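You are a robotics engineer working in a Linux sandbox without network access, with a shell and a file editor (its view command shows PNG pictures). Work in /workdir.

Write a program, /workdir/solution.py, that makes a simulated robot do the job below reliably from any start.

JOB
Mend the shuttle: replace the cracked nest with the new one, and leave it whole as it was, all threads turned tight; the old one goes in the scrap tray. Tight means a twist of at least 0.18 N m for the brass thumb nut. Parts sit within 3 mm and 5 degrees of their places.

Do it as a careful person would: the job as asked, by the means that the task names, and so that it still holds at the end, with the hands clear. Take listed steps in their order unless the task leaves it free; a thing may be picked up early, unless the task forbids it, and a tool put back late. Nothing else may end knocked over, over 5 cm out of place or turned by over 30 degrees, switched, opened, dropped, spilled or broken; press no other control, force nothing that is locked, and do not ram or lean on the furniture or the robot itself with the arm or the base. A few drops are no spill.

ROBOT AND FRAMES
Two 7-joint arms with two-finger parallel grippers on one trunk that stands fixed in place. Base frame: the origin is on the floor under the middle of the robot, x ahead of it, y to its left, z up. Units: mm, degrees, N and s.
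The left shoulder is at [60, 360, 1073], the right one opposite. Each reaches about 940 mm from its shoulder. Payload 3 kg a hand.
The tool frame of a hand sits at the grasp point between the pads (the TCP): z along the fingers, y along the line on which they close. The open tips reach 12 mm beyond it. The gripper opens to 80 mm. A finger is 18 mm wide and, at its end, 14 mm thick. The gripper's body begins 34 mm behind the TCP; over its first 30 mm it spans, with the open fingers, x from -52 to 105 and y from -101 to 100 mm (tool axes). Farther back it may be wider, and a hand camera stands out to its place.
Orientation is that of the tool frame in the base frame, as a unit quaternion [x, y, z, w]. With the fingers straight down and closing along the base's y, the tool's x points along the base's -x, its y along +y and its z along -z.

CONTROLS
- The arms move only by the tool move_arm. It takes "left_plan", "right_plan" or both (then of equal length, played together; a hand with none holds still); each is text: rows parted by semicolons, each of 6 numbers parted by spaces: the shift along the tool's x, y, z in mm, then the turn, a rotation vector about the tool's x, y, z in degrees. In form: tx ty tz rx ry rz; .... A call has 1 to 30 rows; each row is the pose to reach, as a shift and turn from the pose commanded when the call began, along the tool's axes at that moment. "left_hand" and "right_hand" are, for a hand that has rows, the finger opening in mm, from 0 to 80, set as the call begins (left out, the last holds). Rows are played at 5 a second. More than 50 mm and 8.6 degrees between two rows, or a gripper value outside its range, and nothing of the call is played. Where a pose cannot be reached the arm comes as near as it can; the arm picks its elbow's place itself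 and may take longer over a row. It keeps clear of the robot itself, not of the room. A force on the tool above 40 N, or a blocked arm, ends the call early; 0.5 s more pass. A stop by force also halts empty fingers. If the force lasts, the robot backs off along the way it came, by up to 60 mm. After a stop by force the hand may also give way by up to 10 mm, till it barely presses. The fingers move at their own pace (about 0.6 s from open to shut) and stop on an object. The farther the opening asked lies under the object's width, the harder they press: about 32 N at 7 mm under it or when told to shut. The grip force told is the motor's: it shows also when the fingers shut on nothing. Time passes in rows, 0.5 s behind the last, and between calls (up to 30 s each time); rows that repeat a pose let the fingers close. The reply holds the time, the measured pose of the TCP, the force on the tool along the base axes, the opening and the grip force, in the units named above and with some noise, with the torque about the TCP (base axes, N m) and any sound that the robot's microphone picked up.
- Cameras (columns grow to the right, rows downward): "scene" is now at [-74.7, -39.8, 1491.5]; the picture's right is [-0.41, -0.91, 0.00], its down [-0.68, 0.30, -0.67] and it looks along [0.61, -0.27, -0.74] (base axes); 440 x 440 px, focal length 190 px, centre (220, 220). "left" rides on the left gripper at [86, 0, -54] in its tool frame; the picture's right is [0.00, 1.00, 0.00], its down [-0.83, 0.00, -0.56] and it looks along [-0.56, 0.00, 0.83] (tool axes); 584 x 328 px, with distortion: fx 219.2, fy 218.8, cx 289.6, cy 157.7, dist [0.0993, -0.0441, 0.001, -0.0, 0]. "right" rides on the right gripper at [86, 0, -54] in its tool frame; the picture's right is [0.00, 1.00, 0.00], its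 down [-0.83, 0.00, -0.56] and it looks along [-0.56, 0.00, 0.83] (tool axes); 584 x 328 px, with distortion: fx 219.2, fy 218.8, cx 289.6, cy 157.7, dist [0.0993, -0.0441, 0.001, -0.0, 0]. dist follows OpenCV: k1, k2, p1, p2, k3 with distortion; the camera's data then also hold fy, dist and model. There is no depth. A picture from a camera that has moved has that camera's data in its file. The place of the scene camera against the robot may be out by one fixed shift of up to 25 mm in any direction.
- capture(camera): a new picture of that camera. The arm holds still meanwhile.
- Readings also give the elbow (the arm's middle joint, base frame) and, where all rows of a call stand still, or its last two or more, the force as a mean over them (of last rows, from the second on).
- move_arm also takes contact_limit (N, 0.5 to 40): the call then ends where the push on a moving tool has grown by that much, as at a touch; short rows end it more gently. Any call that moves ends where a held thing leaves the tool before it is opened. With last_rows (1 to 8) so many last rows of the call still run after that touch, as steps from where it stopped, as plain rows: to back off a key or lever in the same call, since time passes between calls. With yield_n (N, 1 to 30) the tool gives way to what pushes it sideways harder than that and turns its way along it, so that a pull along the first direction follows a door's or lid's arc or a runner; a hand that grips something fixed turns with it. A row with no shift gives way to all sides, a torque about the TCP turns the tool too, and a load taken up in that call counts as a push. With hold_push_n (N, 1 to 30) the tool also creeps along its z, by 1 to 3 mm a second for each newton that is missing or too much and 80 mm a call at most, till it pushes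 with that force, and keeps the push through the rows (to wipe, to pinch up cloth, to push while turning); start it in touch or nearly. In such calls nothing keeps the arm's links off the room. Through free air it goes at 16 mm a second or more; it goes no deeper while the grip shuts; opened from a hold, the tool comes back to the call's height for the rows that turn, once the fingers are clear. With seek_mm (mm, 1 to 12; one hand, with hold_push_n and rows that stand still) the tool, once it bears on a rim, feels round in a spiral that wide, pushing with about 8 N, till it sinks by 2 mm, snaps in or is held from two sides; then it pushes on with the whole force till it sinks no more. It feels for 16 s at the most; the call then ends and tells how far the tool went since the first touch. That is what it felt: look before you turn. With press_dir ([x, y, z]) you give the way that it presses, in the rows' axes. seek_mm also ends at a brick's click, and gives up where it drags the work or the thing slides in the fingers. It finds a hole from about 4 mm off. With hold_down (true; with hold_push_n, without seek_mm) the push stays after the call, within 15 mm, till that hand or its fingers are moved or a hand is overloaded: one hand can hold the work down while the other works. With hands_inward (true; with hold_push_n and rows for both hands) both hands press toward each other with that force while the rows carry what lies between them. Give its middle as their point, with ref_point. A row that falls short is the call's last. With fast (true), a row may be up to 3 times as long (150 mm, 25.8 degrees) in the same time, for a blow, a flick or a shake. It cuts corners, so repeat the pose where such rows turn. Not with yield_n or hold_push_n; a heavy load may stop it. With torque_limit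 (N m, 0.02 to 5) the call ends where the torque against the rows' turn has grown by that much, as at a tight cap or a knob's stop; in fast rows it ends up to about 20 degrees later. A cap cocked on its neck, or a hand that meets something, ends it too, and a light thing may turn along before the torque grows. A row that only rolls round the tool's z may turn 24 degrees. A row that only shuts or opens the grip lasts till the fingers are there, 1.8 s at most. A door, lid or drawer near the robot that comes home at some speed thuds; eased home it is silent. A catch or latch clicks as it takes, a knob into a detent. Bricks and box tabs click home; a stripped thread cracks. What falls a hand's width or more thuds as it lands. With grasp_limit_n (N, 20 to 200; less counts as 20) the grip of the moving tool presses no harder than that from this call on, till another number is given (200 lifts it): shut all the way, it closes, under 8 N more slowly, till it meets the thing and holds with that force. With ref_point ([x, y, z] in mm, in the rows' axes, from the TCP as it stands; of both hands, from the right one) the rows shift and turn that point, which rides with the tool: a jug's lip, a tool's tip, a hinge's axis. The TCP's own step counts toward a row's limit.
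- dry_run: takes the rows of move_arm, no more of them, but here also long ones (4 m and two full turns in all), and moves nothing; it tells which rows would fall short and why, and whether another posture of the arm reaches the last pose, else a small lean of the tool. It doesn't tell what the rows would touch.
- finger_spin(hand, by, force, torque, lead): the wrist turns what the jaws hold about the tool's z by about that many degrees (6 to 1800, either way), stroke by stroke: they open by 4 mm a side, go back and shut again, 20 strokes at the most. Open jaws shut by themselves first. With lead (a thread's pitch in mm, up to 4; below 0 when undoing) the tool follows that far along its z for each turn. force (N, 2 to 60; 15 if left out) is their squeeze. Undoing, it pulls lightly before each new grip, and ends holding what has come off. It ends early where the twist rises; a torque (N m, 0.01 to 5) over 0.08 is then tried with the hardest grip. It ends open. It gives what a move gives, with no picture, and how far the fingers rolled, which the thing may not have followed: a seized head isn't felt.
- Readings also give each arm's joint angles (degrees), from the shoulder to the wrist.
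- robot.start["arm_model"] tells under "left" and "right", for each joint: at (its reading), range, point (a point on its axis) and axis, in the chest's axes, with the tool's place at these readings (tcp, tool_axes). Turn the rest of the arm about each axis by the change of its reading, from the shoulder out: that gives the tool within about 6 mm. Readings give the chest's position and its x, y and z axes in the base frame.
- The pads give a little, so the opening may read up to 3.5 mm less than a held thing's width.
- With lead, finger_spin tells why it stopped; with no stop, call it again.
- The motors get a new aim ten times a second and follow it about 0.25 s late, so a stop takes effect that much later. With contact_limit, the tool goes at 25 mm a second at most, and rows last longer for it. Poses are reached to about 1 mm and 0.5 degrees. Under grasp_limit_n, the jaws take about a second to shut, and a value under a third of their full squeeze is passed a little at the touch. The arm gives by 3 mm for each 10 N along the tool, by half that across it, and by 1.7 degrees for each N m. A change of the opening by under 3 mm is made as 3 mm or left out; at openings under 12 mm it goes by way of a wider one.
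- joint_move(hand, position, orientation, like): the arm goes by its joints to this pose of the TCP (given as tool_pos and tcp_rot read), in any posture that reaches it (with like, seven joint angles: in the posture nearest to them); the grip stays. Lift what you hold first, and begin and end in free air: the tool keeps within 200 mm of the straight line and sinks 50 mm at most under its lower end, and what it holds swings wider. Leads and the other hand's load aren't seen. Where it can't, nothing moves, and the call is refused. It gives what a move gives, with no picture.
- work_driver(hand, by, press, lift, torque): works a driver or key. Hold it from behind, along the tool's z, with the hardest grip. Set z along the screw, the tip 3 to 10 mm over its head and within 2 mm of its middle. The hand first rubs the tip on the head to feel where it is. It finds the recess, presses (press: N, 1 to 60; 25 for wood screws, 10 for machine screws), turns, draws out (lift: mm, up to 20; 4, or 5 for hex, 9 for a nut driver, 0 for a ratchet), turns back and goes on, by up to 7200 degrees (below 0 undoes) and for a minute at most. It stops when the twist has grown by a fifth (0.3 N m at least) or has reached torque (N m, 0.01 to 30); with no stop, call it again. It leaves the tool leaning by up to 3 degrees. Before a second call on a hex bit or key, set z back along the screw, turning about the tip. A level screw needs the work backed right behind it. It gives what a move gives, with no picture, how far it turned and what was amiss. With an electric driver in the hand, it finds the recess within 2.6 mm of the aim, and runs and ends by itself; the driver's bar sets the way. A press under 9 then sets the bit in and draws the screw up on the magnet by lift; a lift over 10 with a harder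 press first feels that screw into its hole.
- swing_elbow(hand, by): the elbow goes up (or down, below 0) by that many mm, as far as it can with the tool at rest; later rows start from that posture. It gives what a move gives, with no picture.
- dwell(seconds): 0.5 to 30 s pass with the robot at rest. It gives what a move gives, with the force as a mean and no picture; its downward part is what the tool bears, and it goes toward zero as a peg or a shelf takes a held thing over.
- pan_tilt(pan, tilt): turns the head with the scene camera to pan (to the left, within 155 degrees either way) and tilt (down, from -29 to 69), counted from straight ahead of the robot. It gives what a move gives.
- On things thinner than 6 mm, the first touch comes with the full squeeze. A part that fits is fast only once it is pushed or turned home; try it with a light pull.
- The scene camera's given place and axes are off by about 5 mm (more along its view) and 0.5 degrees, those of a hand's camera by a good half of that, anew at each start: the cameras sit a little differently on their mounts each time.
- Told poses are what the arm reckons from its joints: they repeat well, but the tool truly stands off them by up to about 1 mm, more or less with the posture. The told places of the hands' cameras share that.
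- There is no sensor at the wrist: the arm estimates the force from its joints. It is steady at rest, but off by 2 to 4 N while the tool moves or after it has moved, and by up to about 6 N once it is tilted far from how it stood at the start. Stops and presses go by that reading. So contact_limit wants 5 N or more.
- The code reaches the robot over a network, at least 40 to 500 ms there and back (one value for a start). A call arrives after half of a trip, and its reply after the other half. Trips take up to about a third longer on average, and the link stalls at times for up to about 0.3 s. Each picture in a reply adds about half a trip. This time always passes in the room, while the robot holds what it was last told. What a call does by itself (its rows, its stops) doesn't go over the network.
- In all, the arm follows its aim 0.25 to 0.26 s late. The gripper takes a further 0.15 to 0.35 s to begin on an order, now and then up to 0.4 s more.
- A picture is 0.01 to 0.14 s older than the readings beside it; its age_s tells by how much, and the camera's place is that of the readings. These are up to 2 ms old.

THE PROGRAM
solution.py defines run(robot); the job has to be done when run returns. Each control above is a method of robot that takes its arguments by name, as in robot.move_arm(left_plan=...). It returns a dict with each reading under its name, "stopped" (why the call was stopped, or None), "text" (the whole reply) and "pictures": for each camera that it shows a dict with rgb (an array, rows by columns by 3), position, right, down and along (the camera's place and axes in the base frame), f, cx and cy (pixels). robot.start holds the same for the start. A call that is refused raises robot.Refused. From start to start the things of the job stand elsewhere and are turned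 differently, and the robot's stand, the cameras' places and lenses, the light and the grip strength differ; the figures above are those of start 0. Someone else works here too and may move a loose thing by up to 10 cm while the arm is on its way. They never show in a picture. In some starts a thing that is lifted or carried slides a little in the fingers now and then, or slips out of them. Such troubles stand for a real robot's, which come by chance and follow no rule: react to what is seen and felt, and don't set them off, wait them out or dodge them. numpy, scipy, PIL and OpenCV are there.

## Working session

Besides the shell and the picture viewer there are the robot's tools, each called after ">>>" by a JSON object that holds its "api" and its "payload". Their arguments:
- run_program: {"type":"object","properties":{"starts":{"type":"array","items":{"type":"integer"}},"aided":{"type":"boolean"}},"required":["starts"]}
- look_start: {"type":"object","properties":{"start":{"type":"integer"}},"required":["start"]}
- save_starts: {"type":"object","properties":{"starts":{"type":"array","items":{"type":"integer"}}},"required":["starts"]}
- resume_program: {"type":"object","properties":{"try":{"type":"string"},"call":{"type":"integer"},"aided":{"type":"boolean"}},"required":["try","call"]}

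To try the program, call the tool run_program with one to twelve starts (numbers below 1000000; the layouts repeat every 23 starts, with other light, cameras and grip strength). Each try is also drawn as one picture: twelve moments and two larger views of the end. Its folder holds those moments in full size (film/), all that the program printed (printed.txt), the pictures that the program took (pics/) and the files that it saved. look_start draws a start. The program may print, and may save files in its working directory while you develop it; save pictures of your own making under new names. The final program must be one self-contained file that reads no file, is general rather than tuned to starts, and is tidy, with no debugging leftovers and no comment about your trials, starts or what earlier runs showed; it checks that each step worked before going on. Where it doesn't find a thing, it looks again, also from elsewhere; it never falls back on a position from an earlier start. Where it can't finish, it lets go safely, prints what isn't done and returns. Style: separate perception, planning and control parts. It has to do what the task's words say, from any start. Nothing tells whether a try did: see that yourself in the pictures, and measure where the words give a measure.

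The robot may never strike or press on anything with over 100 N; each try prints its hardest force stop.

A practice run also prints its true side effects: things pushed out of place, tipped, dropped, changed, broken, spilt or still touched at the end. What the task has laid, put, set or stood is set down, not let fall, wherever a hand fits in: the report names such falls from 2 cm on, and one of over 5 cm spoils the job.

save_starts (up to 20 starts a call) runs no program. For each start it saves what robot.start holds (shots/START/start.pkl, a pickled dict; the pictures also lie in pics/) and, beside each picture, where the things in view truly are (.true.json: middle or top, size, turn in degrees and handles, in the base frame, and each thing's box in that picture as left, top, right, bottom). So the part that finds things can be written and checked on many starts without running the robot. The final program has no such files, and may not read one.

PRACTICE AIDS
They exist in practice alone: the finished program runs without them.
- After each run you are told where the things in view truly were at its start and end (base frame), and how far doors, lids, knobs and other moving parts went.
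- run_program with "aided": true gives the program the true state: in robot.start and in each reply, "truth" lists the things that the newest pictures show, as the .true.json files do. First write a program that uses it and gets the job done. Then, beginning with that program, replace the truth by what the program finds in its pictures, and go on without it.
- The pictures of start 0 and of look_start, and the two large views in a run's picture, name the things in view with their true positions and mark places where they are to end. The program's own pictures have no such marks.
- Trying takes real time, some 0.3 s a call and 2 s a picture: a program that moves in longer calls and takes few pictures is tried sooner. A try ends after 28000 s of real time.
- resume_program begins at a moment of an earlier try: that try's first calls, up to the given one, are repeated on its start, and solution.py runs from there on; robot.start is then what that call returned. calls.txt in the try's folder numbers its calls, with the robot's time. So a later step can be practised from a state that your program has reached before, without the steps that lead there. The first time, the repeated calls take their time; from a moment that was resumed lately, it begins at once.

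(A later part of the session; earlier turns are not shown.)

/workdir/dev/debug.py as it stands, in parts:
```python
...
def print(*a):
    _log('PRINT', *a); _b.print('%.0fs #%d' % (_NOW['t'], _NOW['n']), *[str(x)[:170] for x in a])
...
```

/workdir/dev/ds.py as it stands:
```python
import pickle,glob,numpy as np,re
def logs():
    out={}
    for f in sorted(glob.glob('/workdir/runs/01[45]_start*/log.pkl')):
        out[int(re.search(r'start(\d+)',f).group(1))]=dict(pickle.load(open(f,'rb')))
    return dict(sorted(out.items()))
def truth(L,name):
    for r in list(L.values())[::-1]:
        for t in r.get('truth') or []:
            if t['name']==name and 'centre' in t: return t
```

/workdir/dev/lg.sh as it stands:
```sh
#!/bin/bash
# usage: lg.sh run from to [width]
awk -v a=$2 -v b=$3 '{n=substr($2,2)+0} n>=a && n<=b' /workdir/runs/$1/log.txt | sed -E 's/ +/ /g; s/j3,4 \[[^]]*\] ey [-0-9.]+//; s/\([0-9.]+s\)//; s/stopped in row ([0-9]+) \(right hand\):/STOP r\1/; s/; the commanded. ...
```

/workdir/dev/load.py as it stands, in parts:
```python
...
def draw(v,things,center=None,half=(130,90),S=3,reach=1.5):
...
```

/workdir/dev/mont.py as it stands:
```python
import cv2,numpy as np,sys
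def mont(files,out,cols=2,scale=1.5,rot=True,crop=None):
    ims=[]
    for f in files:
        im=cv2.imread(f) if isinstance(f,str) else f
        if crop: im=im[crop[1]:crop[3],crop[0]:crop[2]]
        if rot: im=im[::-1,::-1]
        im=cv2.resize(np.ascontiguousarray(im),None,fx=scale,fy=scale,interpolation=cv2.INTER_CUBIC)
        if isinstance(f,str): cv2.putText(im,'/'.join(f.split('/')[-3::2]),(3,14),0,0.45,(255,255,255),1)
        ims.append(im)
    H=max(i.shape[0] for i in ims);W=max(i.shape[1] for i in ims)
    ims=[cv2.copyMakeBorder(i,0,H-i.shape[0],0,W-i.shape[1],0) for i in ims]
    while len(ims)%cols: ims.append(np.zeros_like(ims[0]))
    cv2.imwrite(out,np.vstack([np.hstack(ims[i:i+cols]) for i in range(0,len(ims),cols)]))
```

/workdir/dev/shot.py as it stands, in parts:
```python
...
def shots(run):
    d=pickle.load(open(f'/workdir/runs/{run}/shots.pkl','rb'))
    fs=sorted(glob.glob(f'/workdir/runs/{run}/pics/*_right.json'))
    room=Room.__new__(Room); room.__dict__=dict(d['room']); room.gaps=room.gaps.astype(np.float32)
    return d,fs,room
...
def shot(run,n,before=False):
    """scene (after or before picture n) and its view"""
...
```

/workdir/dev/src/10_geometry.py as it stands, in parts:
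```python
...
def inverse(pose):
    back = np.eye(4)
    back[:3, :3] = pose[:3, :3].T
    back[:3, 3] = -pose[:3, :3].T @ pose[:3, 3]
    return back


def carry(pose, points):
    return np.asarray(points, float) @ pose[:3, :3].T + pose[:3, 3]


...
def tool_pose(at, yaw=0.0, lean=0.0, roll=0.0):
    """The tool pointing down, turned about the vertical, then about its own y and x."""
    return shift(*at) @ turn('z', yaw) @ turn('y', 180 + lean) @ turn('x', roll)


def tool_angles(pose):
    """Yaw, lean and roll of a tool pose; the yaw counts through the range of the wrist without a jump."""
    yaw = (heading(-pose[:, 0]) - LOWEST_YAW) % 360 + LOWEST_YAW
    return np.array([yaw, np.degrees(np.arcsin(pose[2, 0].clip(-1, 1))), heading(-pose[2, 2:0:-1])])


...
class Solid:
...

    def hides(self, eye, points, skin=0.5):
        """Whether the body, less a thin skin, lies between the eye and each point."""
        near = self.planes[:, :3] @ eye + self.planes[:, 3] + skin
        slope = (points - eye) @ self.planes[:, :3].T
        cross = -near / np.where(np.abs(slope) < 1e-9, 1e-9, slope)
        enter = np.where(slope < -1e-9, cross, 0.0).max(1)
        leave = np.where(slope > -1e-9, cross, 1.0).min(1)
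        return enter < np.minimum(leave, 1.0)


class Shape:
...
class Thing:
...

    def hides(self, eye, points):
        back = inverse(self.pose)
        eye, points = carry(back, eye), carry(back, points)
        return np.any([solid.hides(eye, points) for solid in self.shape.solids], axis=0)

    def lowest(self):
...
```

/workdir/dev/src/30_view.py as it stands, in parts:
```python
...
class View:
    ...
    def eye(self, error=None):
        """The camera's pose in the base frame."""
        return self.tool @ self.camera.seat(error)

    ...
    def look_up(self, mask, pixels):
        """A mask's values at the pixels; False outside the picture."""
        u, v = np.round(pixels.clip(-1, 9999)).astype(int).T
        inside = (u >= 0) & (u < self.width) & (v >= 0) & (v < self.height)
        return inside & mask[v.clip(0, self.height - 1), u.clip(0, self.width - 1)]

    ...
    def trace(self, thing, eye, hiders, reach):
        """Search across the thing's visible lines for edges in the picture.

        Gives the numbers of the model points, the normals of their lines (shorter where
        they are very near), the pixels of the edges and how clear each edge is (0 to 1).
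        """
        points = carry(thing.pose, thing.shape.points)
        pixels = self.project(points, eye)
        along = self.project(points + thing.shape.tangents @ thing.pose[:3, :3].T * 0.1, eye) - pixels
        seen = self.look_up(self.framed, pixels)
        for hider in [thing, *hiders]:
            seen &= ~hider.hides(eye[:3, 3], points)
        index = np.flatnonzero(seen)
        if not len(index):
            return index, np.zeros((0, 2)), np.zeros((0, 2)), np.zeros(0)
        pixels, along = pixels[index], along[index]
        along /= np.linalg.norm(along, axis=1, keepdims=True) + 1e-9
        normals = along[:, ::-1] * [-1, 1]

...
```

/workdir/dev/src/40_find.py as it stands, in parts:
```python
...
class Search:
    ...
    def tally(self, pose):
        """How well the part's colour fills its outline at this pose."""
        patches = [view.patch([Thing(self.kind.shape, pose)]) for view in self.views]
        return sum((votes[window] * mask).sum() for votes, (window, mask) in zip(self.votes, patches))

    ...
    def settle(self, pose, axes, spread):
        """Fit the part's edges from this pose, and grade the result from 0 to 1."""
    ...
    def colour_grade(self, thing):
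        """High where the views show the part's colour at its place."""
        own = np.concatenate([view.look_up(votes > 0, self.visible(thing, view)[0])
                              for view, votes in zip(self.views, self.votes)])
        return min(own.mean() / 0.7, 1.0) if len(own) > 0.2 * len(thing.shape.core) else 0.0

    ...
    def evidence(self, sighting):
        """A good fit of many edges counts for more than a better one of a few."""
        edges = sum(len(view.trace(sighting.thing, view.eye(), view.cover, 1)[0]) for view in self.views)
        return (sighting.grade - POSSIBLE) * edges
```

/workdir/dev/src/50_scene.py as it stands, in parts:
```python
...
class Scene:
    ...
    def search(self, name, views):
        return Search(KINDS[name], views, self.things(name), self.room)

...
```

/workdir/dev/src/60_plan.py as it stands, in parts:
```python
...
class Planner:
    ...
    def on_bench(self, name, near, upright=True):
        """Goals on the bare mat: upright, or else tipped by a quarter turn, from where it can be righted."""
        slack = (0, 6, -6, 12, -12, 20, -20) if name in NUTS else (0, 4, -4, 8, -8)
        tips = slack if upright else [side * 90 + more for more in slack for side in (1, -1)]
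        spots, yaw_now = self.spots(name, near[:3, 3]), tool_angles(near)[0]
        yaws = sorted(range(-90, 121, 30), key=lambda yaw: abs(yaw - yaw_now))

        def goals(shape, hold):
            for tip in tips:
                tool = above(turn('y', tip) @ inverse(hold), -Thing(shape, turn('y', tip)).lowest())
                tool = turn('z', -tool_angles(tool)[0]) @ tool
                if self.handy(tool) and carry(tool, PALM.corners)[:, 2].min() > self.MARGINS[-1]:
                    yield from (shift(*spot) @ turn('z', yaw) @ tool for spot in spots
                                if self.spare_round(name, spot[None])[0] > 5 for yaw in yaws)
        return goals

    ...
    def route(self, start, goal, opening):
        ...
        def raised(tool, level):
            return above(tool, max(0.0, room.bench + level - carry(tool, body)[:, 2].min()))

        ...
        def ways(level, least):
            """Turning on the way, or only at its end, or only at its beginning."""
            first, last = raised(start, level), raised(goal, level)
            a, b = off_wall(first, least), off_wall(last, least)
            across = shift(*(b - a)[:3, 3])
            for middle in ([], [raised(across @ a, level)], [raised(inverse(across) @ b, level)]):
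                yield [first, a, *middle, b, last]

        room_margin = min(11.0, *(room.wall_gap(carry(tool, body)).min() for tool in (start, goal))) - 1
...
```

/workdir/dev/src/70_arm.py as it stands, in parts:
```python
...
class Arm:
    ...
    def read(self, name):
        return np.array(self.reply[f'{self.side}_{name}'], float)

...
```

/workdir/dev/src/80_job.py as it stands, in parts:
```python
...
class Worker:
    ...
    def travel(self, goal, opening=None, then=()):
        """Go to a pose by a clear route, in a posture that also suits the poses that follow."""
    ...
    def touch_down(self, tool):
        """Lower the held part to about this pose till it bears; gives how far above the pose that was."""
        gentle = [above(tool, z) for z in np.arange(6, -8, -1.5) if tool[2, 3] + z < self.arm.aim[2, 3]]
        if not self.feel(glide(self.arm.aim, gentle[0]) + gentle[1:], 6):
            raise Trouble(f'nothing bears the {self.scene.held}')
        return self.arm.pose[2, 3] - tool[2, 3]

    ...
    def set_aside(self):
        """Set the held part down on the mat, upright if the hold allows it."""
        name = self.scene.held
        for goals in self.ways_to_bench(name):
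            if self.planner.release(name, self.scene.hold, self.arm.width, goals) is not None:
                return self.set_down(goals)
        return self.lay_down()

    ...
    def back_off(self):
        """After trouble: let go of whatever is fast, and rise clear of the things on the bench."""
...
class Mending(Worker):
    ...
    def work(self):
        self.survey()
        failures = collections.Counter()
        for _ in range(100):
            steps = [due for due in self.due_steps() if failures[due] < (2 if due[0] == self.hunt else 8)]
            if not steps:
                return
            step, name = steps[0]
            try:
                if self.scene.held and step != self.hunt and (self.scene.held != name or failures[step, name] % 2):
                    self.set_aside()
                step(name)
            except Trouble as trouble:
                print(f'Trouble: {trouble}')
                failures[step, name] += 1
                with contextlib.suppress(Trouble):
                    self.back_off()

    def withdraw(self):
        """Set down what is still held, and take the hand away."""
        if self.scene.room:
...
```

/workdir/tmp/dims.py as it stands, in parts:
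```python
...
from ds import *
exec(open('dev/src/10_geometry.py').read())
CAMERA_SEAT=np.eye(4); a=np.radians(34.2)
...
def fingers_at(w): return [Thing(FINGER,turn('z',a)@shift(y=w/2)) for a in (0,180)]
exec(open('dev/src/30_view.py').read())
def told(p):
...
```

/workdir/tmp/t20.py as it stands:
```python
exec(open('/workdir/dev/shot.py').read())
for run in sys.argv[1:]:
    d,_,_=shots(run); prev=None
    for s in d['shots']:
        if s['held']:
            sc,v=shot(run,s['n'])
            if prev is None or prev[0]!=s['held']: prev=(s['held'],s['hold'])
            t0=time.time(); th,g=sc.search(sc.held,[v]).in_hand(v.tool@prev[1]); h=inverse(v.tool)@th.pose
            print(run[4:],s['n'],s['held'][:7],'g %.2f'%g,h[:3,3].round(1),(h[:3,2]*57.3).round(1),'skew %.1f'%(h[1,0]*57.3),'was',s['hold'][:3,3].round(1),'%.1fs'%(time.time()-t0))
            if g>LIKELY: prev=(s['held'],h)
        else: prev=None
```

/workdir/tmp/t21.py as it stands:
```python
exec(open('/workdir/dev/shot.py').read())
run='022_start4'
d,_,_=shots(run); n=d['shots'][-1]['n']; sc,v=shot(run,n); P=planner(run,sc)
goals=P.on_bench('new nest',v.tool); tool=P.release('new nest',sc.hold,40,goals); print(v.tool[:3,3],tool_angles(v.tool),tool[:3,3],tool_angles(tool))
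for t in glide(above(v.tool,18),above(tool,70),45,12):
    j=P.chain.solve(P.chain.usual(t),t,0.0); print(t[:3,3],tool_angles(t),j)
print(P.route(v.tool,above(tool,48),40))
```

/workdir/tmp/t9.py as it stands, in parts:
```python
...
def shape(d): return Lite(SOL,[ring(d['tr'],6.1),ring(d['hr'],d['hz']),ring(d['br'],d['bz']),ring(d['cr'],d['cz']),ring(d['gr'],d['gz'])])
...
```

```bash
cd /workdir && cat dev/load.py && python tmp/t20.py 022_start17 022_start15 2>&1 | tail -60; dev/lg.sh 022_start17 122 180
```

```text
import sys,glob,pickle,time
sys.path.insert(0,'/workdir/dev')
for _f in sorted(glob.glob('/workdir/dev/src/*.py')): exec(compile(open(_f).read(),_f,'exec'))
from ds import logs,truth
from mont import mont
np.set_printoptions(precision=2,suppress=True,linewidth=220)
def told(p):
    T=np.eye(4); R=np.c_[p['right'],p['down'],p['along']]; U,_,V=np.linalg.svd(R); T[:3,:3]=U@V; T[:3,3]=p['position']; return T
OPENS={'nut90':44,'nut0':44,'new':64,'shut':0}
def views(L,cam,tags):
    return [View(L[t]['pictures']['right'],told(L[t]['pictures']['right'])@inverse(CAMERA_SEAT),OPENS.get(t,80),cam) for t in tags]
def draw(v,things,center=None,half=(130,90),S=3,reach=1.5):
    im=cv2.resize((255*(v.rgb[:,:,::-1]/255)**.8).astype(np.uint8),None,fx=S,fy=S,interpolation=cv2.INTER_CUBIC)
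    for th in things:
        idx,n,e,c=v.trace(th,v.eye(),[o for o in things if o is not th]+v.cover,reach); px=v.project(carry(th.pose,th.shape.points[idx]))
        for p,q,w in zip(px,e,c):
            cv2.circle(im,tuple(np.round((p+.5)*S-.5).astype(int)),1,(255,0,255) if w>.3 and np.linalg.norm(p-q)<.7 else (0,0,255) if w>.3 else (255,255,0),-1)
    if center is not None:
        u,w=(v.project(np.array(center,float))*S).clip(-500,2500).astype(int); im=cv2.copyMakeBorder(im,2000,2000,2000,2000,0)
        im=im[w+2000-half[1]*S:w+2000+half[1]*S,u+2000-half[0]*S:u+2000+half[0]*S]
    return np.ascontiguousarray(im[::-1,::-1])
start17 53 first n g 0.93 [ 0.5 -0.2  3.7] [ -0.6   0.2 -57.3] skew 0.0 was [ 0.5 -0.1  3.7] 0.4s
start17 56 first n g 0.94 [ 0.3 -0.1  3.8] [ -0.3   0.2 -57.3] skew 0.0 was [ 0.3 -0.1  3.8] 0.4s
start17 102 second  g 0.94 [ 0.1 -0.1  3.2] [ -0.3   0.1 -57.3] skew -0.0 was [ 0.1 -0.1  3.2] 0.4s
start17 104 second  g 0.92 [-0.  -0.1  3.4] [  0.2   0.1 -57.3] skew -0.0 was [-0.  -0.1  3.4] 0.3s
start17 117 old nes g 0.91 [-0.3 -0.1  6. ] [  0.5  -0.2 -57.3] skew 0.0 was [-0.3 -0.1  6. ] 0.4s
start17 120 old nes g 0.94 [-0.1 -0.1  6. ] [  0.4  -0.3 -57.3] skew -0.1 was [-0.1 -0.1  6. ] 0.4s
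start17 134 new nes g 0.75 [-10.1   0.1   9.5] [-19.7  -0.1 -53.8] skew 1.4 was [-10.1   0.1   9.5] 0.3s
start17 137 new nes g 0.92 [-2.7 -0.1 21.2] [-33.2   0.6 -46.7] skew 0.2 was [-3.   0.  21.5] 0.3s
start17 141 new nes g 0.88 [-4.1 -0.1 22. ] [-33.    0.5 -46.8] skew 0.4 was [-3.8  0.1 21.8] 0.3s
start17 148 new nes g 0.90 [-6.7 -0.1 23.6] [-33.   -0.1 -46.8] skew 0.5 was [-6.7  0.1 23.7] 0.4s
start17 155 new nes g 0.92 [-6.7 -0.1 23.7] [-33.   -0.1 -46.9] skew 0.4 was [-6.6  0.2 23.6] 0.4s
start17 161 new nes g 0.93 [-6.7 -0.1 23.7] [-33.   -0.2 -46.9] skew 0.5 was [-6.6  0.2 23.6] 0.3s
start17 167 new nes g 0.92 [-6.8 -0.1 23.8] [-33.   -0.1 -46.9] skew 0.6 was [-6.8  0.2 23.8] 0.3s
start17 173 new nes g 0.95 [-6.7 -0.1 23.8] [-33.   -0.1 -46.8] skew 0.6 was [-6.7  0.3 23.8] 0.3s
start17 187 new nes g 0.91 [ 0.1 -0.1  2.9] [  0.2   0.  -57.3] skew -0.1 was [ 0.1 -0.1  2.8] 0.3s
start17 189 new nes g 0.87 [-0.  -0.   2.9] [  0.2   0.  -57.3] skew -0.0 was [-0. -0.  3.] 0.3s
start17 202 first n g 0.92 [ 0.  -0.1  2.8] [ -0.1   0.  -57.3] skew 0.0 was [ 0.  -0.1  2.8] 0.4s
start17 204 first n g 0.95 [ 0.1 -0.1  2.8] [ -0.6   0.1 -57.3] skew -0.0 was [ 0.1 -0.1  2.8] 0.3s
start17 260 second  g 0.91 [-0.1 -0.1  2.4] [  0.4   0.1 -57.3] skew 0.0 was [-0.1 -0.1  2.4] 0.3s
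start17 262 second  g 0.93 [ 0.1 -0.1  2.2] [  0.1   0.1 -57.3] skew -0.0 was [ 0.1 -0.1  2.2] 0.3s
start17 284 old nes g 0.93 [-0.7 -0.1  6.2] [  0.3  -0.  -57.3] skew -0.1 was [-0.6 -0.1  6.2] 0.4s
start17 287 old nes g 0.94 [-0.7 -0.1  6.2] [  0.4   0.  -57.3] skew -0.1 was [-0.7 -0.1  6.2] 0.4s
start17 289 old nes g 0.92 [-0.7 -0.1  6.3] [  0.3   0.1 -57.3] skew -0.1 was [-0.7 -0.1  6.3] 0.4s
start17 291 old nes g 0.93 [-0.6 -0.1  6.2] [  0.3  -0.1 -57.3] skew -0.1 was [-0.6 -0.1  6.2] 0.4s
start15 52 first n g 0.93 [ 0.3 -0.1  3.4] [ -0.6   0.1 -57.3] skew -0.0 was [ 0.3 -0.1  3.4] 0.4s
start15 55 first n g 0.94 [ 0.3 -0.1  3.5] [ -0.5   0.  -57.3] skew -0.0 was [ 0.3 -0.1  3.4] 0.4s
start15 101 second  g 0.92 [ 0.2 -0.1  3.7] [ -0.3   0.  -57.3] skew -0.0 was [ 0.3 -0.1  3.7] 0.4s
start15 103 second  g 0.93 [ 0.1 -0.1  3.9] [  0.2   0.1 -57.3] skew 0.0 was [ 0.1 -0.1  3.9] 0.4s
start15 116 old nes g 0.93 [ 0.  -0.1  6.2] [  0.4   0.1 -57.3] skew 0.1 was [ 0.  -0.1  6.2] 0.3s
start15 119 old nes g 0.96 [ 0.1 -0.1  6.3] [  0.3   0.2 -57.3] skew 0.0 was [ 0.1 -0.1  6.3] 0.4s
start15 133 new nes g 0.75 [-8.5 -0.2  9. ] [-19.6  -0.4 -53.8] skew -1.1 was [-8.8 -0.1  9.1] 0.3s
start15 136 new nes g 0.79 [-8.5 -0.3  9. ] [-19.7  -0.4 -53.8] skew -1.1 was [-8.5 -0.3  9. ] 0.3s
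start15 152 first n g 0.91 [-0.  -0.1  2.8] [ -0.3   0.  -57.3] skew -0.0 was [-0.  -0.   2.8] 0.3s
start15 154 first n g 0.93 [-0.1 -0.1  2.9] [ -0.1   0.  -57.3] skew -0.0 was [-0.1 -0.1  2.9] 0.3s
start15 207 second  g 0.93 [-0.4 -0.1  2.8] [  0.7  -0.1 -57.3] skew 0.0 was [-0.4 -0.1  2.8] 0.3s
start15 209 second  g 0.94 [-0.3 -0.1  2.7] [ -0.3  -0.2 -57.3] skew 0.0 was [-0.4 -0.1  2.8] 0.4s
 260.7 #122 m10 contact_limit=6 -> [682. -37.4 742.3] [21.4 0.1 0.3] w 39.7 g 39.6 F [0.0, 0.7, 0.8] Tz 0.0  STOP r8 the force on the tool changed by as much as was asked
 260.7 #122 . touch_down 0.2 
 262.1 #123 m1 hand=51.7 -> [682. -37.5 742.3] [21.4 0.1 0.3] w 51.9 g 0.0 F [0.0, 0.8, 0.7] Tz 0.01  
 265.2 #124 m2 contact_limit=15 -> [681.2 -37.6 797.7] [21.4 0.1 0.3] w 51.9 g 0.0 F [0.1, 0.3, -1.6] Tz 0.07  
 265.2 #125 . observe orange 0.83, olive 0.92  ERR new nest [ 1.7 -3. 0.1] ERR old nest [ 0.9 -1.5 0.1] 
 265.2 #125 FIT new nest
 265.2 #125 PICK_UP new nest
 265.2 #125 . grasp new nest [ 894.3 -355.4 738.1] [ 23.7 -20. -0. ] off [-9.2 0. 9.7] op 72 
 268.7 #126 m1 -> [681. -37.7 803.8] [21.4 0.1 0.3] w 51.9 g 0.0 F [0.8, 0.3, -1.4] Tz 0.01  
 272.0 #127 m12 hand=72.0 -> [ 893.3 -356.4 791.8] [ 23.5 -19.9 -0.1] w 71.9 g 0.0 F [0.5, -0.6, -0.1] Tz -0.01  
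 272.0 #128 . observe green 0.92  ERR old nest [ 0.9 -1.5 0.1] 
 272.0 #128 . grasp new nest [ 893.2 -353.7 738.1] [ 23.8 -20. -0. ] off [-9.2 0. 9.7] op 72 
 274.9 #129 m1 hand=72.0 -> [ 892.9 -354.3 792.7] [ 23.6 -19.9 0. ] w 71.9 g 0.1 F [0.3, -0.7, -1.3] Tz -0.05  
 278.0 #130 m2 contact_limit=8 -> [ 892.8 -353.9 738.1] [ 23.6 -19.9 0. ] w 71.9 g 0.2 F [0.6, 1.2, -0.1] Tz 0.0  
 278.0 #131 . observe green 0.84  ERR old nest [ 0.9 -1.5 0.1] 
 280.8 #132 m2 hand=0.0 -> [ 892.4 -353.8 738.2] [ 23.5 -20. -0.2] w 40.0 g 38.7 F [-0.5, 0.3, -1.0] Tz 0.0  
 283.9 #133 m2 contact_limit=15 -> [ 892.3 -353.2 792.5] [ 23.5 -20. -0.1] w 40.0 g 38.9 F [-0.9, 0.4, -3.0] Tz -0.01  
 283.9 #134 . in_hand 0.74 [-10.1 0.1 9.5] axis [-19.7 -0.1 -53.8] 
 283.9 #134 . observe  ERR old nest [ 0.9 -1.5 0.1] 
 286.5 #135 joint -> [ 892.2 -353.2 792.3] [ 23.5 -20. -0.1] w 40.0 g 38.9 F [-0.6, 0.0, -1.6] Tz 0.01  
 289.4 #136 m10 -> [ 770.5 -258. 790.4] [ 88.6 -20. -0.3] w 40.0 g 38.9 F [0.7, -0.3, -1.4] Tz 0.12  
 289.4 #137 . in_hand 0.91 [-3. 0. 21.5] axis [-33.2 0.6 -46.7] 
 289.4 #137 . observe shuttle 0.75 [ 770.1 -245.8 720.1] h90.0 t0.0, orange 0.83, brass 0.88, brass 0.96  ERR old nest [ 0.9 -1.5 0.1] ERR new nest [ 0.6 -2.7 -13.6] 
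 289.4 #137 PRINT Trouble: the new nest cannot be set down as it is held
 289.4 #137 BACK_OFF
 292.2 #138 m5 contact_limit=12 -> [ 770.4 -257.8 800.3] [ 88.5 -19.9 -0.1] w 40.0 g 39.0 F [0.7, 1.0, -2.9] Tz 0.07  
 292.2 #138 SET_ASIDE
 292.2 #138 SET_DOWN
 293.6 #139 m2 -> [ 770.3 -258.5 824.2] [ 88.6 -19.9 -0.2] w 40.0 g 38.6 F [-0.8, 0.5, -3.0] Tz 0.05  
 297.7 #140 m16 -> [ 749.7 -402.7 800.2] [ 0.3 -31.7 -0.6] w 40.0 g 38.2 F [-0.9, -0.1, -1.7] Tz 0.0  
 297.7 #141 . in_hand 0.86 [-3.8 0.1 21.8] axis [-33. 0.5 -46.8] 
 297.7 #141 . observe  ERR old nest [ 0.9 -1.5 0.1] ERR new nest [ 1.7 -1. -13.1] 
 299.3 #142 m1 -> [ 749.8 -402.2 800.2] [ -0.3 -31.1 -0.7] w 40.0 g 38.5 F [-0.9, -0.7, -2.1] Tz 0.08  
 303.6 #143 m10 contact_limit=6 -> [ 748.9 -402.8 745.1] [ -0.2 -31.1 -0.6] w 40.0 g 38.3 F [-0.1, -0.1, -0.4] Tz 0.08  
 303.6 #143 PRINT Trouble: nothing bears the new nest
 303.6 #143 BACK_OFF
 308.5 #144 m20 contact_limit=12 -> [ 748.6 -402.4 785.1] [ -0.2 -31.1 -0.8] w 40.0 g 38.1 F [-0.6, -0.3, -1.5] Tz -0.02  
 310.9 #145 m8 contact_limit=12 -> [ 748.8 -402.7 800.7] [ -0.3 -31.1 -0.7] w 40.0 g 38.1 F [-0.5, -0.5, -2.3] Tz -0.06  
 310.9 #145 FIT new nest
 310.9 #145 SET_ASIDE
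 310.9 #145 SET_DOWN
 312.5 #146 joint -> [ 749.1 -402.8 801.3] [ -0.2 -31. -0.6] w 40.0 g 38.2 F [-0.7, -1.1, -2.1] Tz 0.03  
 313.8 #147 m2 -> [ 731.1 -402.1 800.3] [ -0. -31.1 -0.5] w 40.0 g 38.1 F [1.4, -0.1, -1.8] Tz 0.06  
 313.8 #148 . in_hand 0.90 [-6.7 0.1 23.7] axis [-33. -0.1 -46.8] 
 313.8 #148 . observe  ERR old nest [ 0.9 -1.5 0.1] ERR new nest [ 5.1 -1.9 -13.4] 
 315.4 #149 m1 -> [ 727.7 -402.3 800.6] [ -0.3 -31.1 -0.1] w 40.0 g 38.0 F [0.2, -1.7, -1.4] Tz 0.17  
 319.8 #150 m10 contact_limit=6 -> [ 727.9 -401.8 745.7] [ -0. -31.2 0.4] w 40.0 g 38.4 F [0.7, -0.5, -0.6] Tz 0.06  
 319.8 #150 PRINT Trouble: nothing bears the new nest
 319.8 #150 BACK_OFF
 324.6 #151 m20 contact_limit=12 -> [ 728.1 -402. 785.4] [ -0. -31.2 0.4] w 40.0 g 38.2 F [-0.4, 0.5, -3.6] Tz -0.07  
 327.1 #152 m8 contact_limit=12 -> [ 727.7 -402.3 801.5] [ -0. -31.2 0.4] w 40.0 g 38.5 F [0.1, -0.8, -3.2] Tz 0.01  
 327.1 #152 SET_ASIDE
 327.1 #152 SET_DOWN
 328.8 #153 joint -> [ 727.6 -401.9 801.3] [ -0. -31.2 0.4] w 40.0 g 38.5 F [-0.3, -0.8, -1.8] Tz 0.04  
 330.0 #154 m2 -> [ 710. -401.8 800.5] [ -0.1 -31.2 0.2] w 40.0 g 38.0 F [1.2, -0.4, -1.1] Tz -0.02  
 330.0 #155 . in_hand 0.92 [-6.6 0.2 23.6] axis [-33. -0.2 -46.8] 
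 330.0 #155 . observe  ERR old nest [ 0.9 -1.5 0.1] ERR new nest [ 4.8 -1.5 -13.4] 
 331.9 #156 m1 -> [ 709.9 -401.5 800.4] [ -0. -31.2 0.4] w 40.0 g 38.3 F [0.6, -0.3, -1.5] Tz 0.01  
 336.2 #157 m10 contact_limit=6 -> [ 709.7 -402. 745.7] [ -0.1 -31.2 0.2] w 40.0 g 38.7 F [0.1, -1.3, 0.6] Tz 0.08  
 336.2 #157 PRINT Trouble: nothing bears the new nest
 336.2 #157 BACK_OFF
 341.1 #158 m20 contact_limit=12 -> [ 709.7 -402.4 785. ] [ -0. -31.2 0.4] w 40.0 g 39.1 F [-0.1, -0.4, -3.5] Tz 0.04  
 343.6 #159 m8 contact_limit=12 -> [ 710. -402.2 801.9] [ -0. -31.2 0.4] w 40.0 g 37.6 F [-0.3, 0.5, -3.5] Tz -0.07  
 343.6 #159 FIT new nest
 343.6 #159 SET_ASIDE
 343.6 #159 SET_DOWN
 345.1 #160 m2 -> [ 692. -401.9 800.4] [ -0. -31.2 0.4] w 40.0 g 38.4 F [-0.3, -1.4, -0.9] Tz 0.08  
 345.1 #161 . in_hand 0.93 [-6.6 0.2 23.6] axis [-33. -0.2 -46.8] 
 345.1 #161 . observe  ERR old nest [ 0.9 -1.5 0.1] ERR new nest [ 5.1 -1.4 -12.5] 
 346.7 #162 m1 -> [ 692. -402.5 800.7] [ -0. -31.2 0.4] w 40.0 g 38.6 F [-0.4, -0.9, -0.9] Tz 0.04  
 351.1 #163 m10 contact_limit=6 -> [ 691.7 -401.6 745.5] [ -0.1 -31.1 0.2] w 40.0 g 38.3 F [0.3, -0.9, 1.1] Tz 0.06  
 351.1 #163 PRINT Trouble: nothing bears the new nest
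 351.1 #163 BACK_OFF
 356.0 #164 m20 contact_limit=12 -> [ 691.6 -401.8 784.8] [ -0. -31.2 0.4] w 40.0 g 38.2 F [-0.6, -0.1, -3.6] Tz 0.02  
 358.4 #165 m8 contact_limit=12 -> [ 692.2 -401.8 801.1] [ -0. -31.2 0.4] w 40.0 g 38.5 F [-0.3, -0.4, -2.2] Tz -0.05  
 358.4 #165 SET_ASIDE
 358.4 #165 SET_DOWN
 360.4 #166 m5 -> [ 619.9 -384.5 801. ] [ -0.1 -31. 0.2] w 40.0 g 38.4 F [1.1, -0.5, -2.8] Tz -0.02  
 360.4 #167 . in_hand 0.92 [-6.8 0.2 23.8] axis [-33. -0.1 -46.9] 
 360.4 #167 . observe brass 0.93  ERR old nest [ 0.9 -1.5 0.1] ERR new nest [ 5. -1.4 -12.8] 
 362.1 #168 m1 -> [ 619.9 -384.4 800.7] [ -0.1 -31. 0.2] w 40.0 g 38.1 F [1.0, -0.4, -3.1] Tz -0.03  
 366.4 #169 m10 contact_limit=6 -> [ 619.7 -384.5 745.6] [ -0.1 -31.1 0.2] w 40.0 g 38.1 F [-1.7, -1.1, 0.7] Tz 0.03  
 366.4 #169 PRINT Trouble: nothing bears the new nest
 366.4 #169 BACK_OFF
 371.3 #170 m20 contact_limit=12 -> [ 620.1 -384.5 785.3] [ -0.1 -31.1 0.2] w 40.0 g 38.3 F [-0.1, -0.4, -3.4] Tz -0.13  
 373.8 #171 m8 contact_limit=12 -> [ 619. -384.5 801.5] [ -0. -31. 0.4] w 40.0 g 38.6 F [-0.8, -1.0, -4.0] Tz 0.04  
 373.8 #171 FIT new nest
 373.8 #171 SET_ASIDE
 373.8 #171 SET_DOWN
 375.1 #172 m2 -> [ 619.9 -384.7 800.4] [ -0. -31.1 0.4] w 40.0 g 38.4 F [-0.7, -1.2, -2.3] Tz 0.02  
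 375.1 #173 . in_hand 0.94 [-6.7 0.3 23.8] axis [-33. -0.2 -46.8] 
 375.1 #173 . observe brass 0.94  ERR old nest [ 0.9 -1.5 0.1] ERR new nest [ 5. -1.6 -13.3] 
 376.8 #174 m1 -> [ 619.9 -384.7 800.3] [ -0. -31. 0.4] w 40.0 g 37.7 F [-0.8, -1.2, -2.3] Tz 0.04  
 381.5 #175 m10 contact_limit=6 -> [ 620.2 -384.2 745.7] [ 0.5 -31.4 0.4] w 40.0 g 38.3 F [-0.7, -0.4, 1.8] Tz 0.04  STOP r10 the force on the tool changed by as much as was asked
 381.5 #175 . touch_down -6.8 
 382.9 #176 m1 hand=52.0 -> [ 620.1 -384.2 745.6] [ 0.5 -31.4 0.4] w 51.9 g 0.0 F [-0.9, -0.8, 1.5] Tz 0.05  
 386.0 #177 m2 contact_limit=15 -> [ 619.6 -384.4 800.4] [ 0.5 -31.3 0.4] w 51.9 g 0.1 F [-0.2, -0.7, -1.9] Tz 0.09  
 386.0 #178 . observe green 0.94, brass 0.94  ERR old nest [ 0.9 -1.5 0.1] ERR new nest [ 0.3 -1.5 0.1] 
 386.0 #178 PICK_UP new nest
 386.0 #178 . grasp new nest [ 632.3 -384.5 735.1] [ 1.1 -0. -0. ] off [0. 0. 3.] op 57 
 388.3 #179 m1 -> [ 619.8 -384.1 807.4] [ 0.5 -31.4 0.4] w 51.9 g 0.1 F [-1.1, -0.9, -2.2] Tz 0.06  
 391.6 #180 m10 hand=57.0 -> [ 632.4 -384.2 790.3] [ 0.9 -0. -0.1] w 56.8 g 0.1 F [0.1, -1.0, 0.1] Tz 0.05  
```

```bash
cd /workdir && cat > tmp/t22.py <<'E'
exec(open('/workdir/dev/shot.py').read())
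run='022_start17'
d,_,_=shots(run)
true=[s for s in d['shots'] if s['n']==134][0]['hold']
ims=[]
for n in (137,155):
    sc,v=shot(run,n)
    S=sc.search('new nest',[v])
    for h in (true,sc.hold):
        tool=v.tool; x,y,z=tool[:3,:3].T
        axes = np.array([np.r_[x, 0, 0, 0], np.r_[z, 0, 0, 0], np.r_[0, 0, 0, 2 * y],np.r_[y, 0, 0, 0], np.r_[0, 0, 0, 2 * x], np.r_[0, 0, 0, 2 * z]])
        s=S.settle(tool@h,axes,[3,3,3,.3,.3,.3])
        tr=v.trace(s.thing,v.eye(),v.cover,1)
        print(n,(inverse(tool)@s.thing.pose)[:3,3],s.grade,'colour',S.colour_grade(s.thing),'edges',len(tr[0]),'clear',tr[3].sum(),'tally',S.tally(s.thing.pose),'ev',S.evidence(s))
        ims.append(draw(v,[s.thing],center=tool[:3,3],half=(150,110),S=3))
mont(ims,'tmp/m0.png',cols=2,scale=.9,rot=False)
E
python tmp/t22.py
```

```text
137 [-10.13   0.14   9.59] 0.7120286069194464 colour 0.680672268907563 edges 122 clear 106.39249 tally 9210.7 ev 31.967490044172454
137 [-3.09 -0.   21.53] 0.9269806764040863 colour 1.0 edges 115 clear 103.27539 tally 8652.1 ev 54.85277778646993
155 [-9.93  0.08  9.67] 0.7752831207994358 colour 0.8067226890756303 edges 122 clear 103.78713 tally 9093.3 ev 39.68454073753117
155 [-6.71  0.24 23.66] 0.9290069816899545 colour 1.0 edges 114 clear 101.9951 tally 8494.5 ev 54.60679591265482
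```

View /workdir/tmp/m0.png

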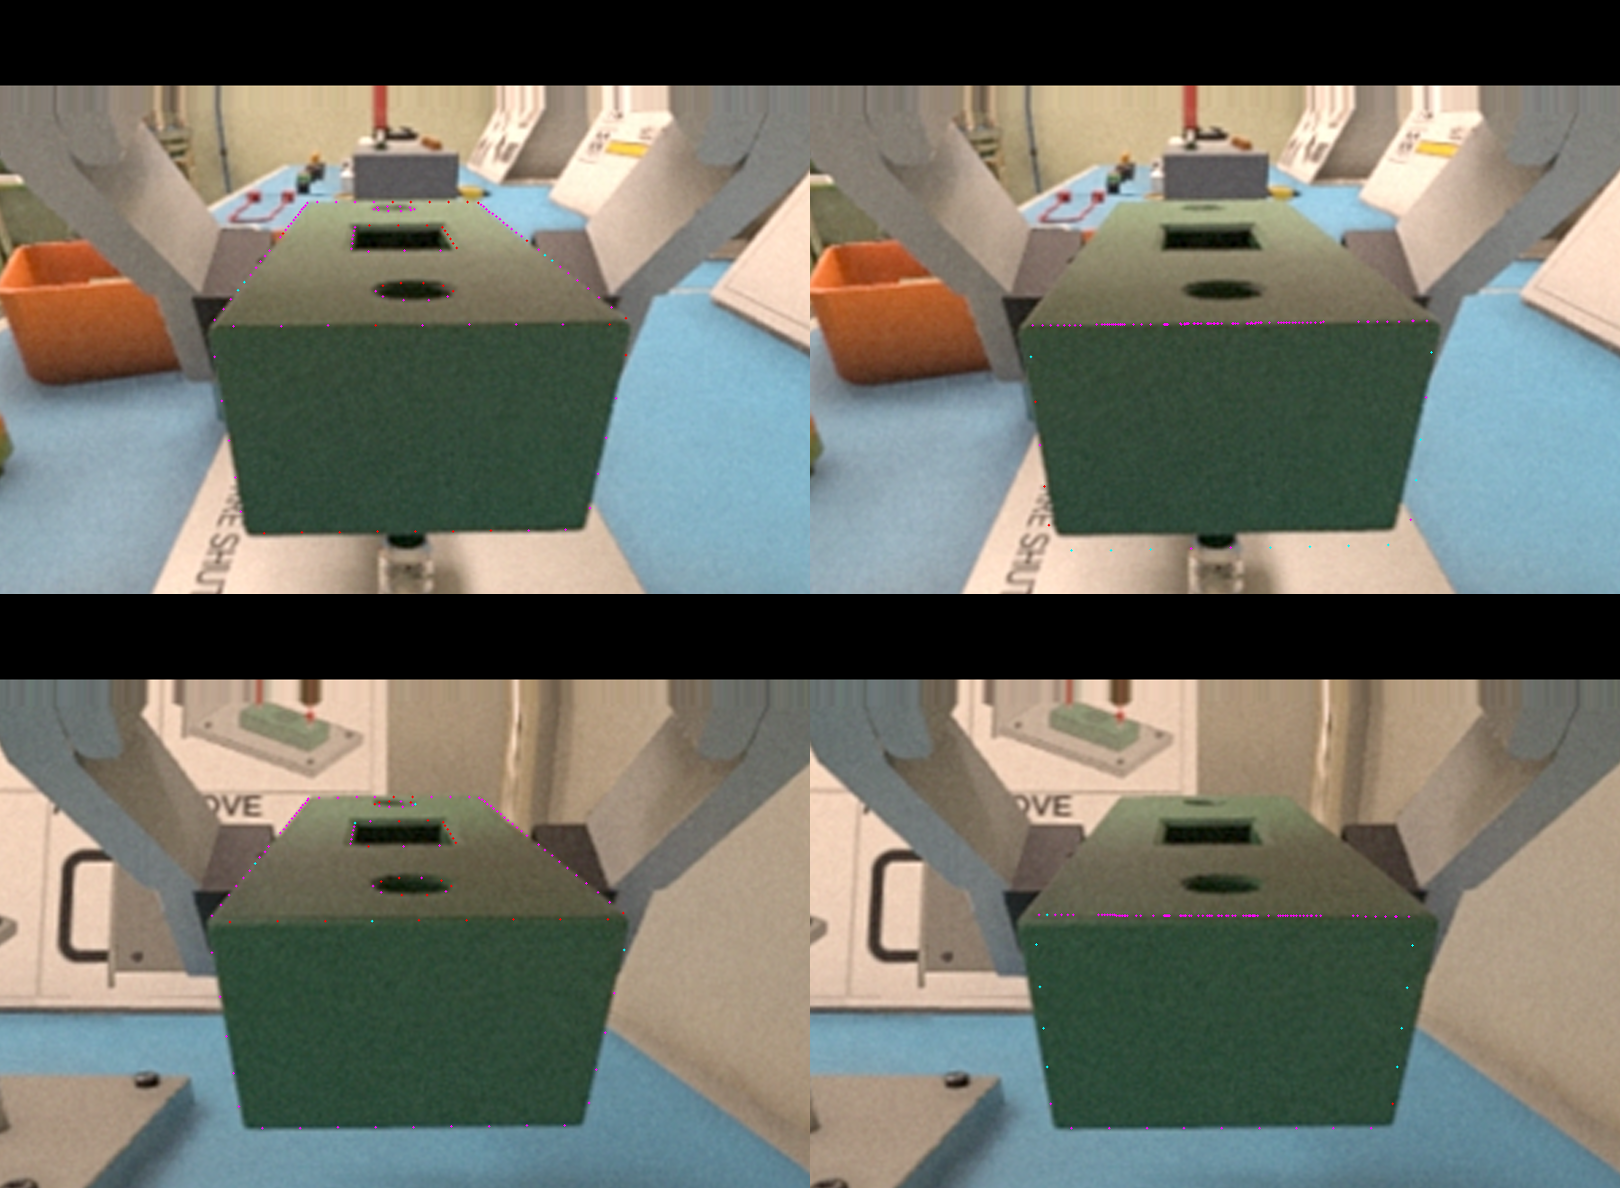

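```bash
cd /workdir && python - <<'E'
import re
def sub(f,a,b,n=1):
    s=open(f).read(); assert s.count(a)>=1,(f,a); open(f,'w').write(s.replace(a,b) if n==0 else s.replace(a,b,n))
G='dev/src/10_geometry.py'; V='dev/src/30_view.py'; P='dev/src/60_plan.py'; J='dev/src/80_job.py'
sub(G,'''    def hides(self, eye, points, skin=0.5):
        """Whether the body, less''','''    def hides(self, eye, points, skin):
        """Whether the body, less''')
sub(G,'''    def hides(self, eye, points):
        back = inverse(self.pose)
        eye, points = carry(back, eye), carry(back, points)
        return np.any([solid.hides(eye, points) for solid in self.shape.solids], axis=0)
''','''    def hides(self, eye, points, skin=0.5):
        back = inverse(self.pose)
        eye, points = carry(back, eye), carry(back, points)
        return np.any([solid.hides(eye, points, skin) for solid in self.shape.solids], axis=0)

    def grazed(self, eye, points):
        """Whether points of the thing lie far back on a face that the eye sees edge-on."""
        sight = eye - points
        return self.hides(eye, points + 12 * sight / np.linalg.norm(sight, axis=1, keepdims=True), skin=-0.7)
''')
sub(V,'''        seen = self.look_up(self.framed, pixels)
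        for hider in [thing, *hiders]:''','''        seen = self.look_up(self.framed, pixels) & ~thing.grazed(eye[:3, 3], points)
        for hider in [thing, *hiders]:''')
sub(P,'''            """Turning on the way, or only at its end, or only at its beginning."""''','''            """Turning on the way, or only at its end or its beginning, or with the tool pointing straight down."""''')
sub(P,'''            for middle in ([], [raised(across @ a, level)], [raised(inverse(across) @ b, level)]):
                yield [first, a, *middle, b, last]
''','''            plumb = [tool_pose(tool[:3, 3], tool_angles(tool)[0]) for tool in (a, b)]
            for middle in ([], [across @ a], [inverse(across) @ b], plumb):
                yield [first, a, *(raised(tool, level) for tool in middle), b, last]
''')
sub(P,"yaws = sorted(range(-90, 121, 30), key=lambda yaw: abs(yaw - yaw_now))","yaws = sorted([yaw_now, *range(-90, 121, 30)], key=lambda yaw: abs(yaw - yaw_now))")
sub(J,"np.arange(6, -8, -1.5) if","np.arange(6, -17, -1.5) if")
sub(J,'''            self.back_off()
            if self.scene.held:
                self.set_aside()
            self.travel(''','''            for put_away in (self.set_aside, self.set_aside, self.lay_down):
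                with contextlib.suppress(Trouble):
                    self.back_off()
                    if self.scene.held:
                        put_away()
            self.travel(''')
E
python tmp/t22.py; python tmp/t21.py | tail -12; python tmp/t20.py 022_start17 022_start15 022_start4 022_start9 022_start10 022_start5 2>&1 | grep -v "first n g 0.9\|second  g 0.9\|old nes g 0.9"
```

```text
137 [-10.13   0.14   9.59] 0.7120286069194464 colour 0.680672268907563 edges 122 clear 106.39249 tally 9210.7 ev 31.967490044172454
137 [-3.19 -0.01 21.42] 0.8003699818122726 colour 1.0 edges 36 clear 24.267008 tally 8658.2 ev 12.613319345241813
155 [-9.93  0.08  9.67] 0.7752831207994358 colour 0.8067226890756303 edges 122 clear 103.78713 tally 9093.3 ev 39.68454073753117
155 [-6.61  0.24 23.8 ] 0.8425429454059382 colour 1.0 edges 36 clear 25.80735 tally 8494.6 ev 14.131546034613775
[ 829.52 -300.1   819.08] [-56.07  40.04   0.33] None
[ 823.56 -314.1   818.88] [-44.46  40.03   0.3 ] None
[ 817.6  -328.11  818.68] [-32.86  40.01   0.27] None
[ 811.64 -342.11  818.49] [-21.25  39.99   0.24] None
[ 805.68 -356.12  818.29] [-9.64 39.97  0.21] None
[ 799.72 -370.12  818.09] [ 1.97 39.95  0.17] None
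[ 793.76 -384.12  817.89] [13.57 39.93  0.14] None
[ 787.8  -398.13  817.69] [25.18 39.91  0.11] None
[ 781.84 -412.13  817.49] [36.79 39.89  0.08] None
[ 775.88 -426.14  817.29] [48.39 39.87  0.05] None
[ 769.92 -440.14  817.09] [60.   39.85  0.02] [  2.31  65.68   0.    53.35 -32.91  85.8  -47.82]
None
start17 134 new nes g 0.75 [-10.1   0.1   9.5] [-19.7  -0.1 -53.8] skew 1.4 was [-10.1   0.1   9.5] 0.3s
start17 137 new nes g 0.71 [-10.1   0.1   9.6] [-19.7  -0.  -53.8] skew 1.3 was [-3.   0.  21.5] 0.3s
start17 141 new nes g 0.77 [-9.9  0.1  9.6] [-19.8   0.1 -53.8] skew 1.2 was [-3.8  0.1 21.8] 0.3s
start17 148 new nes g 0.78 [-9.9  0.1  9.6] [-19.8   0.2 -53.8] skew 1.1 was [-6.7  0.1 23.7] 0.3s
start17 155 new nes g 0.77 [-9.9  0.1  9.7] [-19.8   0.3 -53.8] skew 1.0 was [-6.6  0.2 23.6] 0.3s
start17 161 new nes g 0.78 [-10.    0.1   9.7] [-19.8   0.3 -53.8] skew 0.8 was [-6.6  0.2 23.6] 0.3s
start17 167 new nes g 0.79 [-9.9  0.1  9.6] [-19.9   0.  -53.7] skew 0.9 was [-6.8  0.2 23.8] 0.3s
start17 173 new nes g 0.79 [-10.    0.1   9.6] [-19.9  -0.2 -53.7] skew 0.8 was [-6.7  0.3 23.8] 0.3s
start17 187 new nes g 0.91 [ 0.1 -0.1  2.9] [  0.2   0.  -57.3] skew -0.1 was [ 0.1 -0.1  2.8] 0.3s
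start17 189 new nes g 0.87 [-0.  -0.   2.9] [  0.2   0.  -57.3] skew -0.0 was [-0. -0.  3.] 0.3s
start15 133 new nes g 0.75 [-8.5 -0.2  9. ] [-19.6  -0.4 -53.8] skew -1.1 was [-8.8 -0.1  9.1] 0.3s
start15 136 new nes g 0.79 [-8.5 -0.3  9. ] [-19.7  -0.4 -53.8] skew -1.1 was [-8.5 -0.3  9. ] 0.3s
start4 52 first n g 0.89 [ 0.5 -0.1  3.1] [  0.2   0.1 -57.3] skew 0.0 was [ 0.4 -0.1  3.2] 0.3s
start4 137 new nes g 0.89 [-0.6  0.  18.9] [ 36.7  -0.  -44. ] skew -0.2 was [-0.5  0.  18.9] 0.4s
start9 100 second  g 0.88 [ 0.8 -0.1  4.8] [  0.4   0.  -57.3] skew -0.0 was [ 0.8 -0.1  4.8] 0.4s
start9 131 new nes g 0.93 [-7.  -0.5  3.6] [  0.3  -0.2 -57.3] skew -4.6 was [-6.8 -0.4  3.4] 0.4s
start9 134 new nes g 0.86 [-7.  -0.6  3.6] [  0.1   0.1 -57.3] skew -4.6 was [-7.1 -0.5  3.6] 0.4s
start9 144 new nes g 0.89 [-7.2 -0.1  4.3] [ -6.9   0.1 -56.9] skew -0.1 was [-7.1 -0.5  3.6] 0.4s
start9 157 new nes g 0.89 [-0.2 -0.1  3.2] [  0.6   0.2 -57.3] skew 0.2 was [-0.2 -0.1  3.2] 0.4s
start9 159 new nes g 0.87 [-0.2 -0.   3.1] [  0.5   0.3 -57.3] skew 0.3 was [-0.2 -0.   3.2] 0.4s
start9 175 first n g 0.89 [ 0.8 -0.1  2.9] [  0.1  -0.1 -57.3] skew 0.0 was [ 0.8 -0.1  2.9] 0.4s
start9 177 first n g 0.88 [ 0.9 -0.1  2.9] [  0.1  -0.1 -57.3] skew 0.0 was [ 0.9 -0.1  2.9] 0.4s
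start9 233 second  g 0.89 [-0.8 -0.   2.4] [  0.3  -0.2 -57.3] skew 0.0 was [-0.8 -0.   2.4] 0.4s
start10 134 new nes g 0.94 [ 0.  -0.1  3.6] [  0.6   0.3 -57.3] skew 0.3 was [ 0.  -0.1  3.6] 0.4s
start10 136 new nes g 0.90 [-0.  -0.1  3.6] [  0.5   0.3 -57.3] skew 0.3 was [-0.1 -0.   3.6] 0.4s
start5 98 second  g 0.89 [-0.  -0.1  3.2] [  1.1  -0.1 -57.3] skew -0.0 was [-0.  -0.1  3.2] 0.4s
start5 128 new nes g 0.92 [-0.2 -0.1  2.8] [  0.1   0.  -57.3] skew 0.1 was [-0.2 -0.1  2.8] 0.4s
start5 130 new nes g 0.89 [-0.2 -0.   2.9] [ -0.    0.  -57.3] skew 0.2 was [-0.2 -0.   2.9] 0.4s
start5 146 first n g 0.88 [-0.6 -0.1  2.5] [ -0.1   0.1 -57.3] skew -0.0 was [-0.6 -0.   2.4] 0.4s
```

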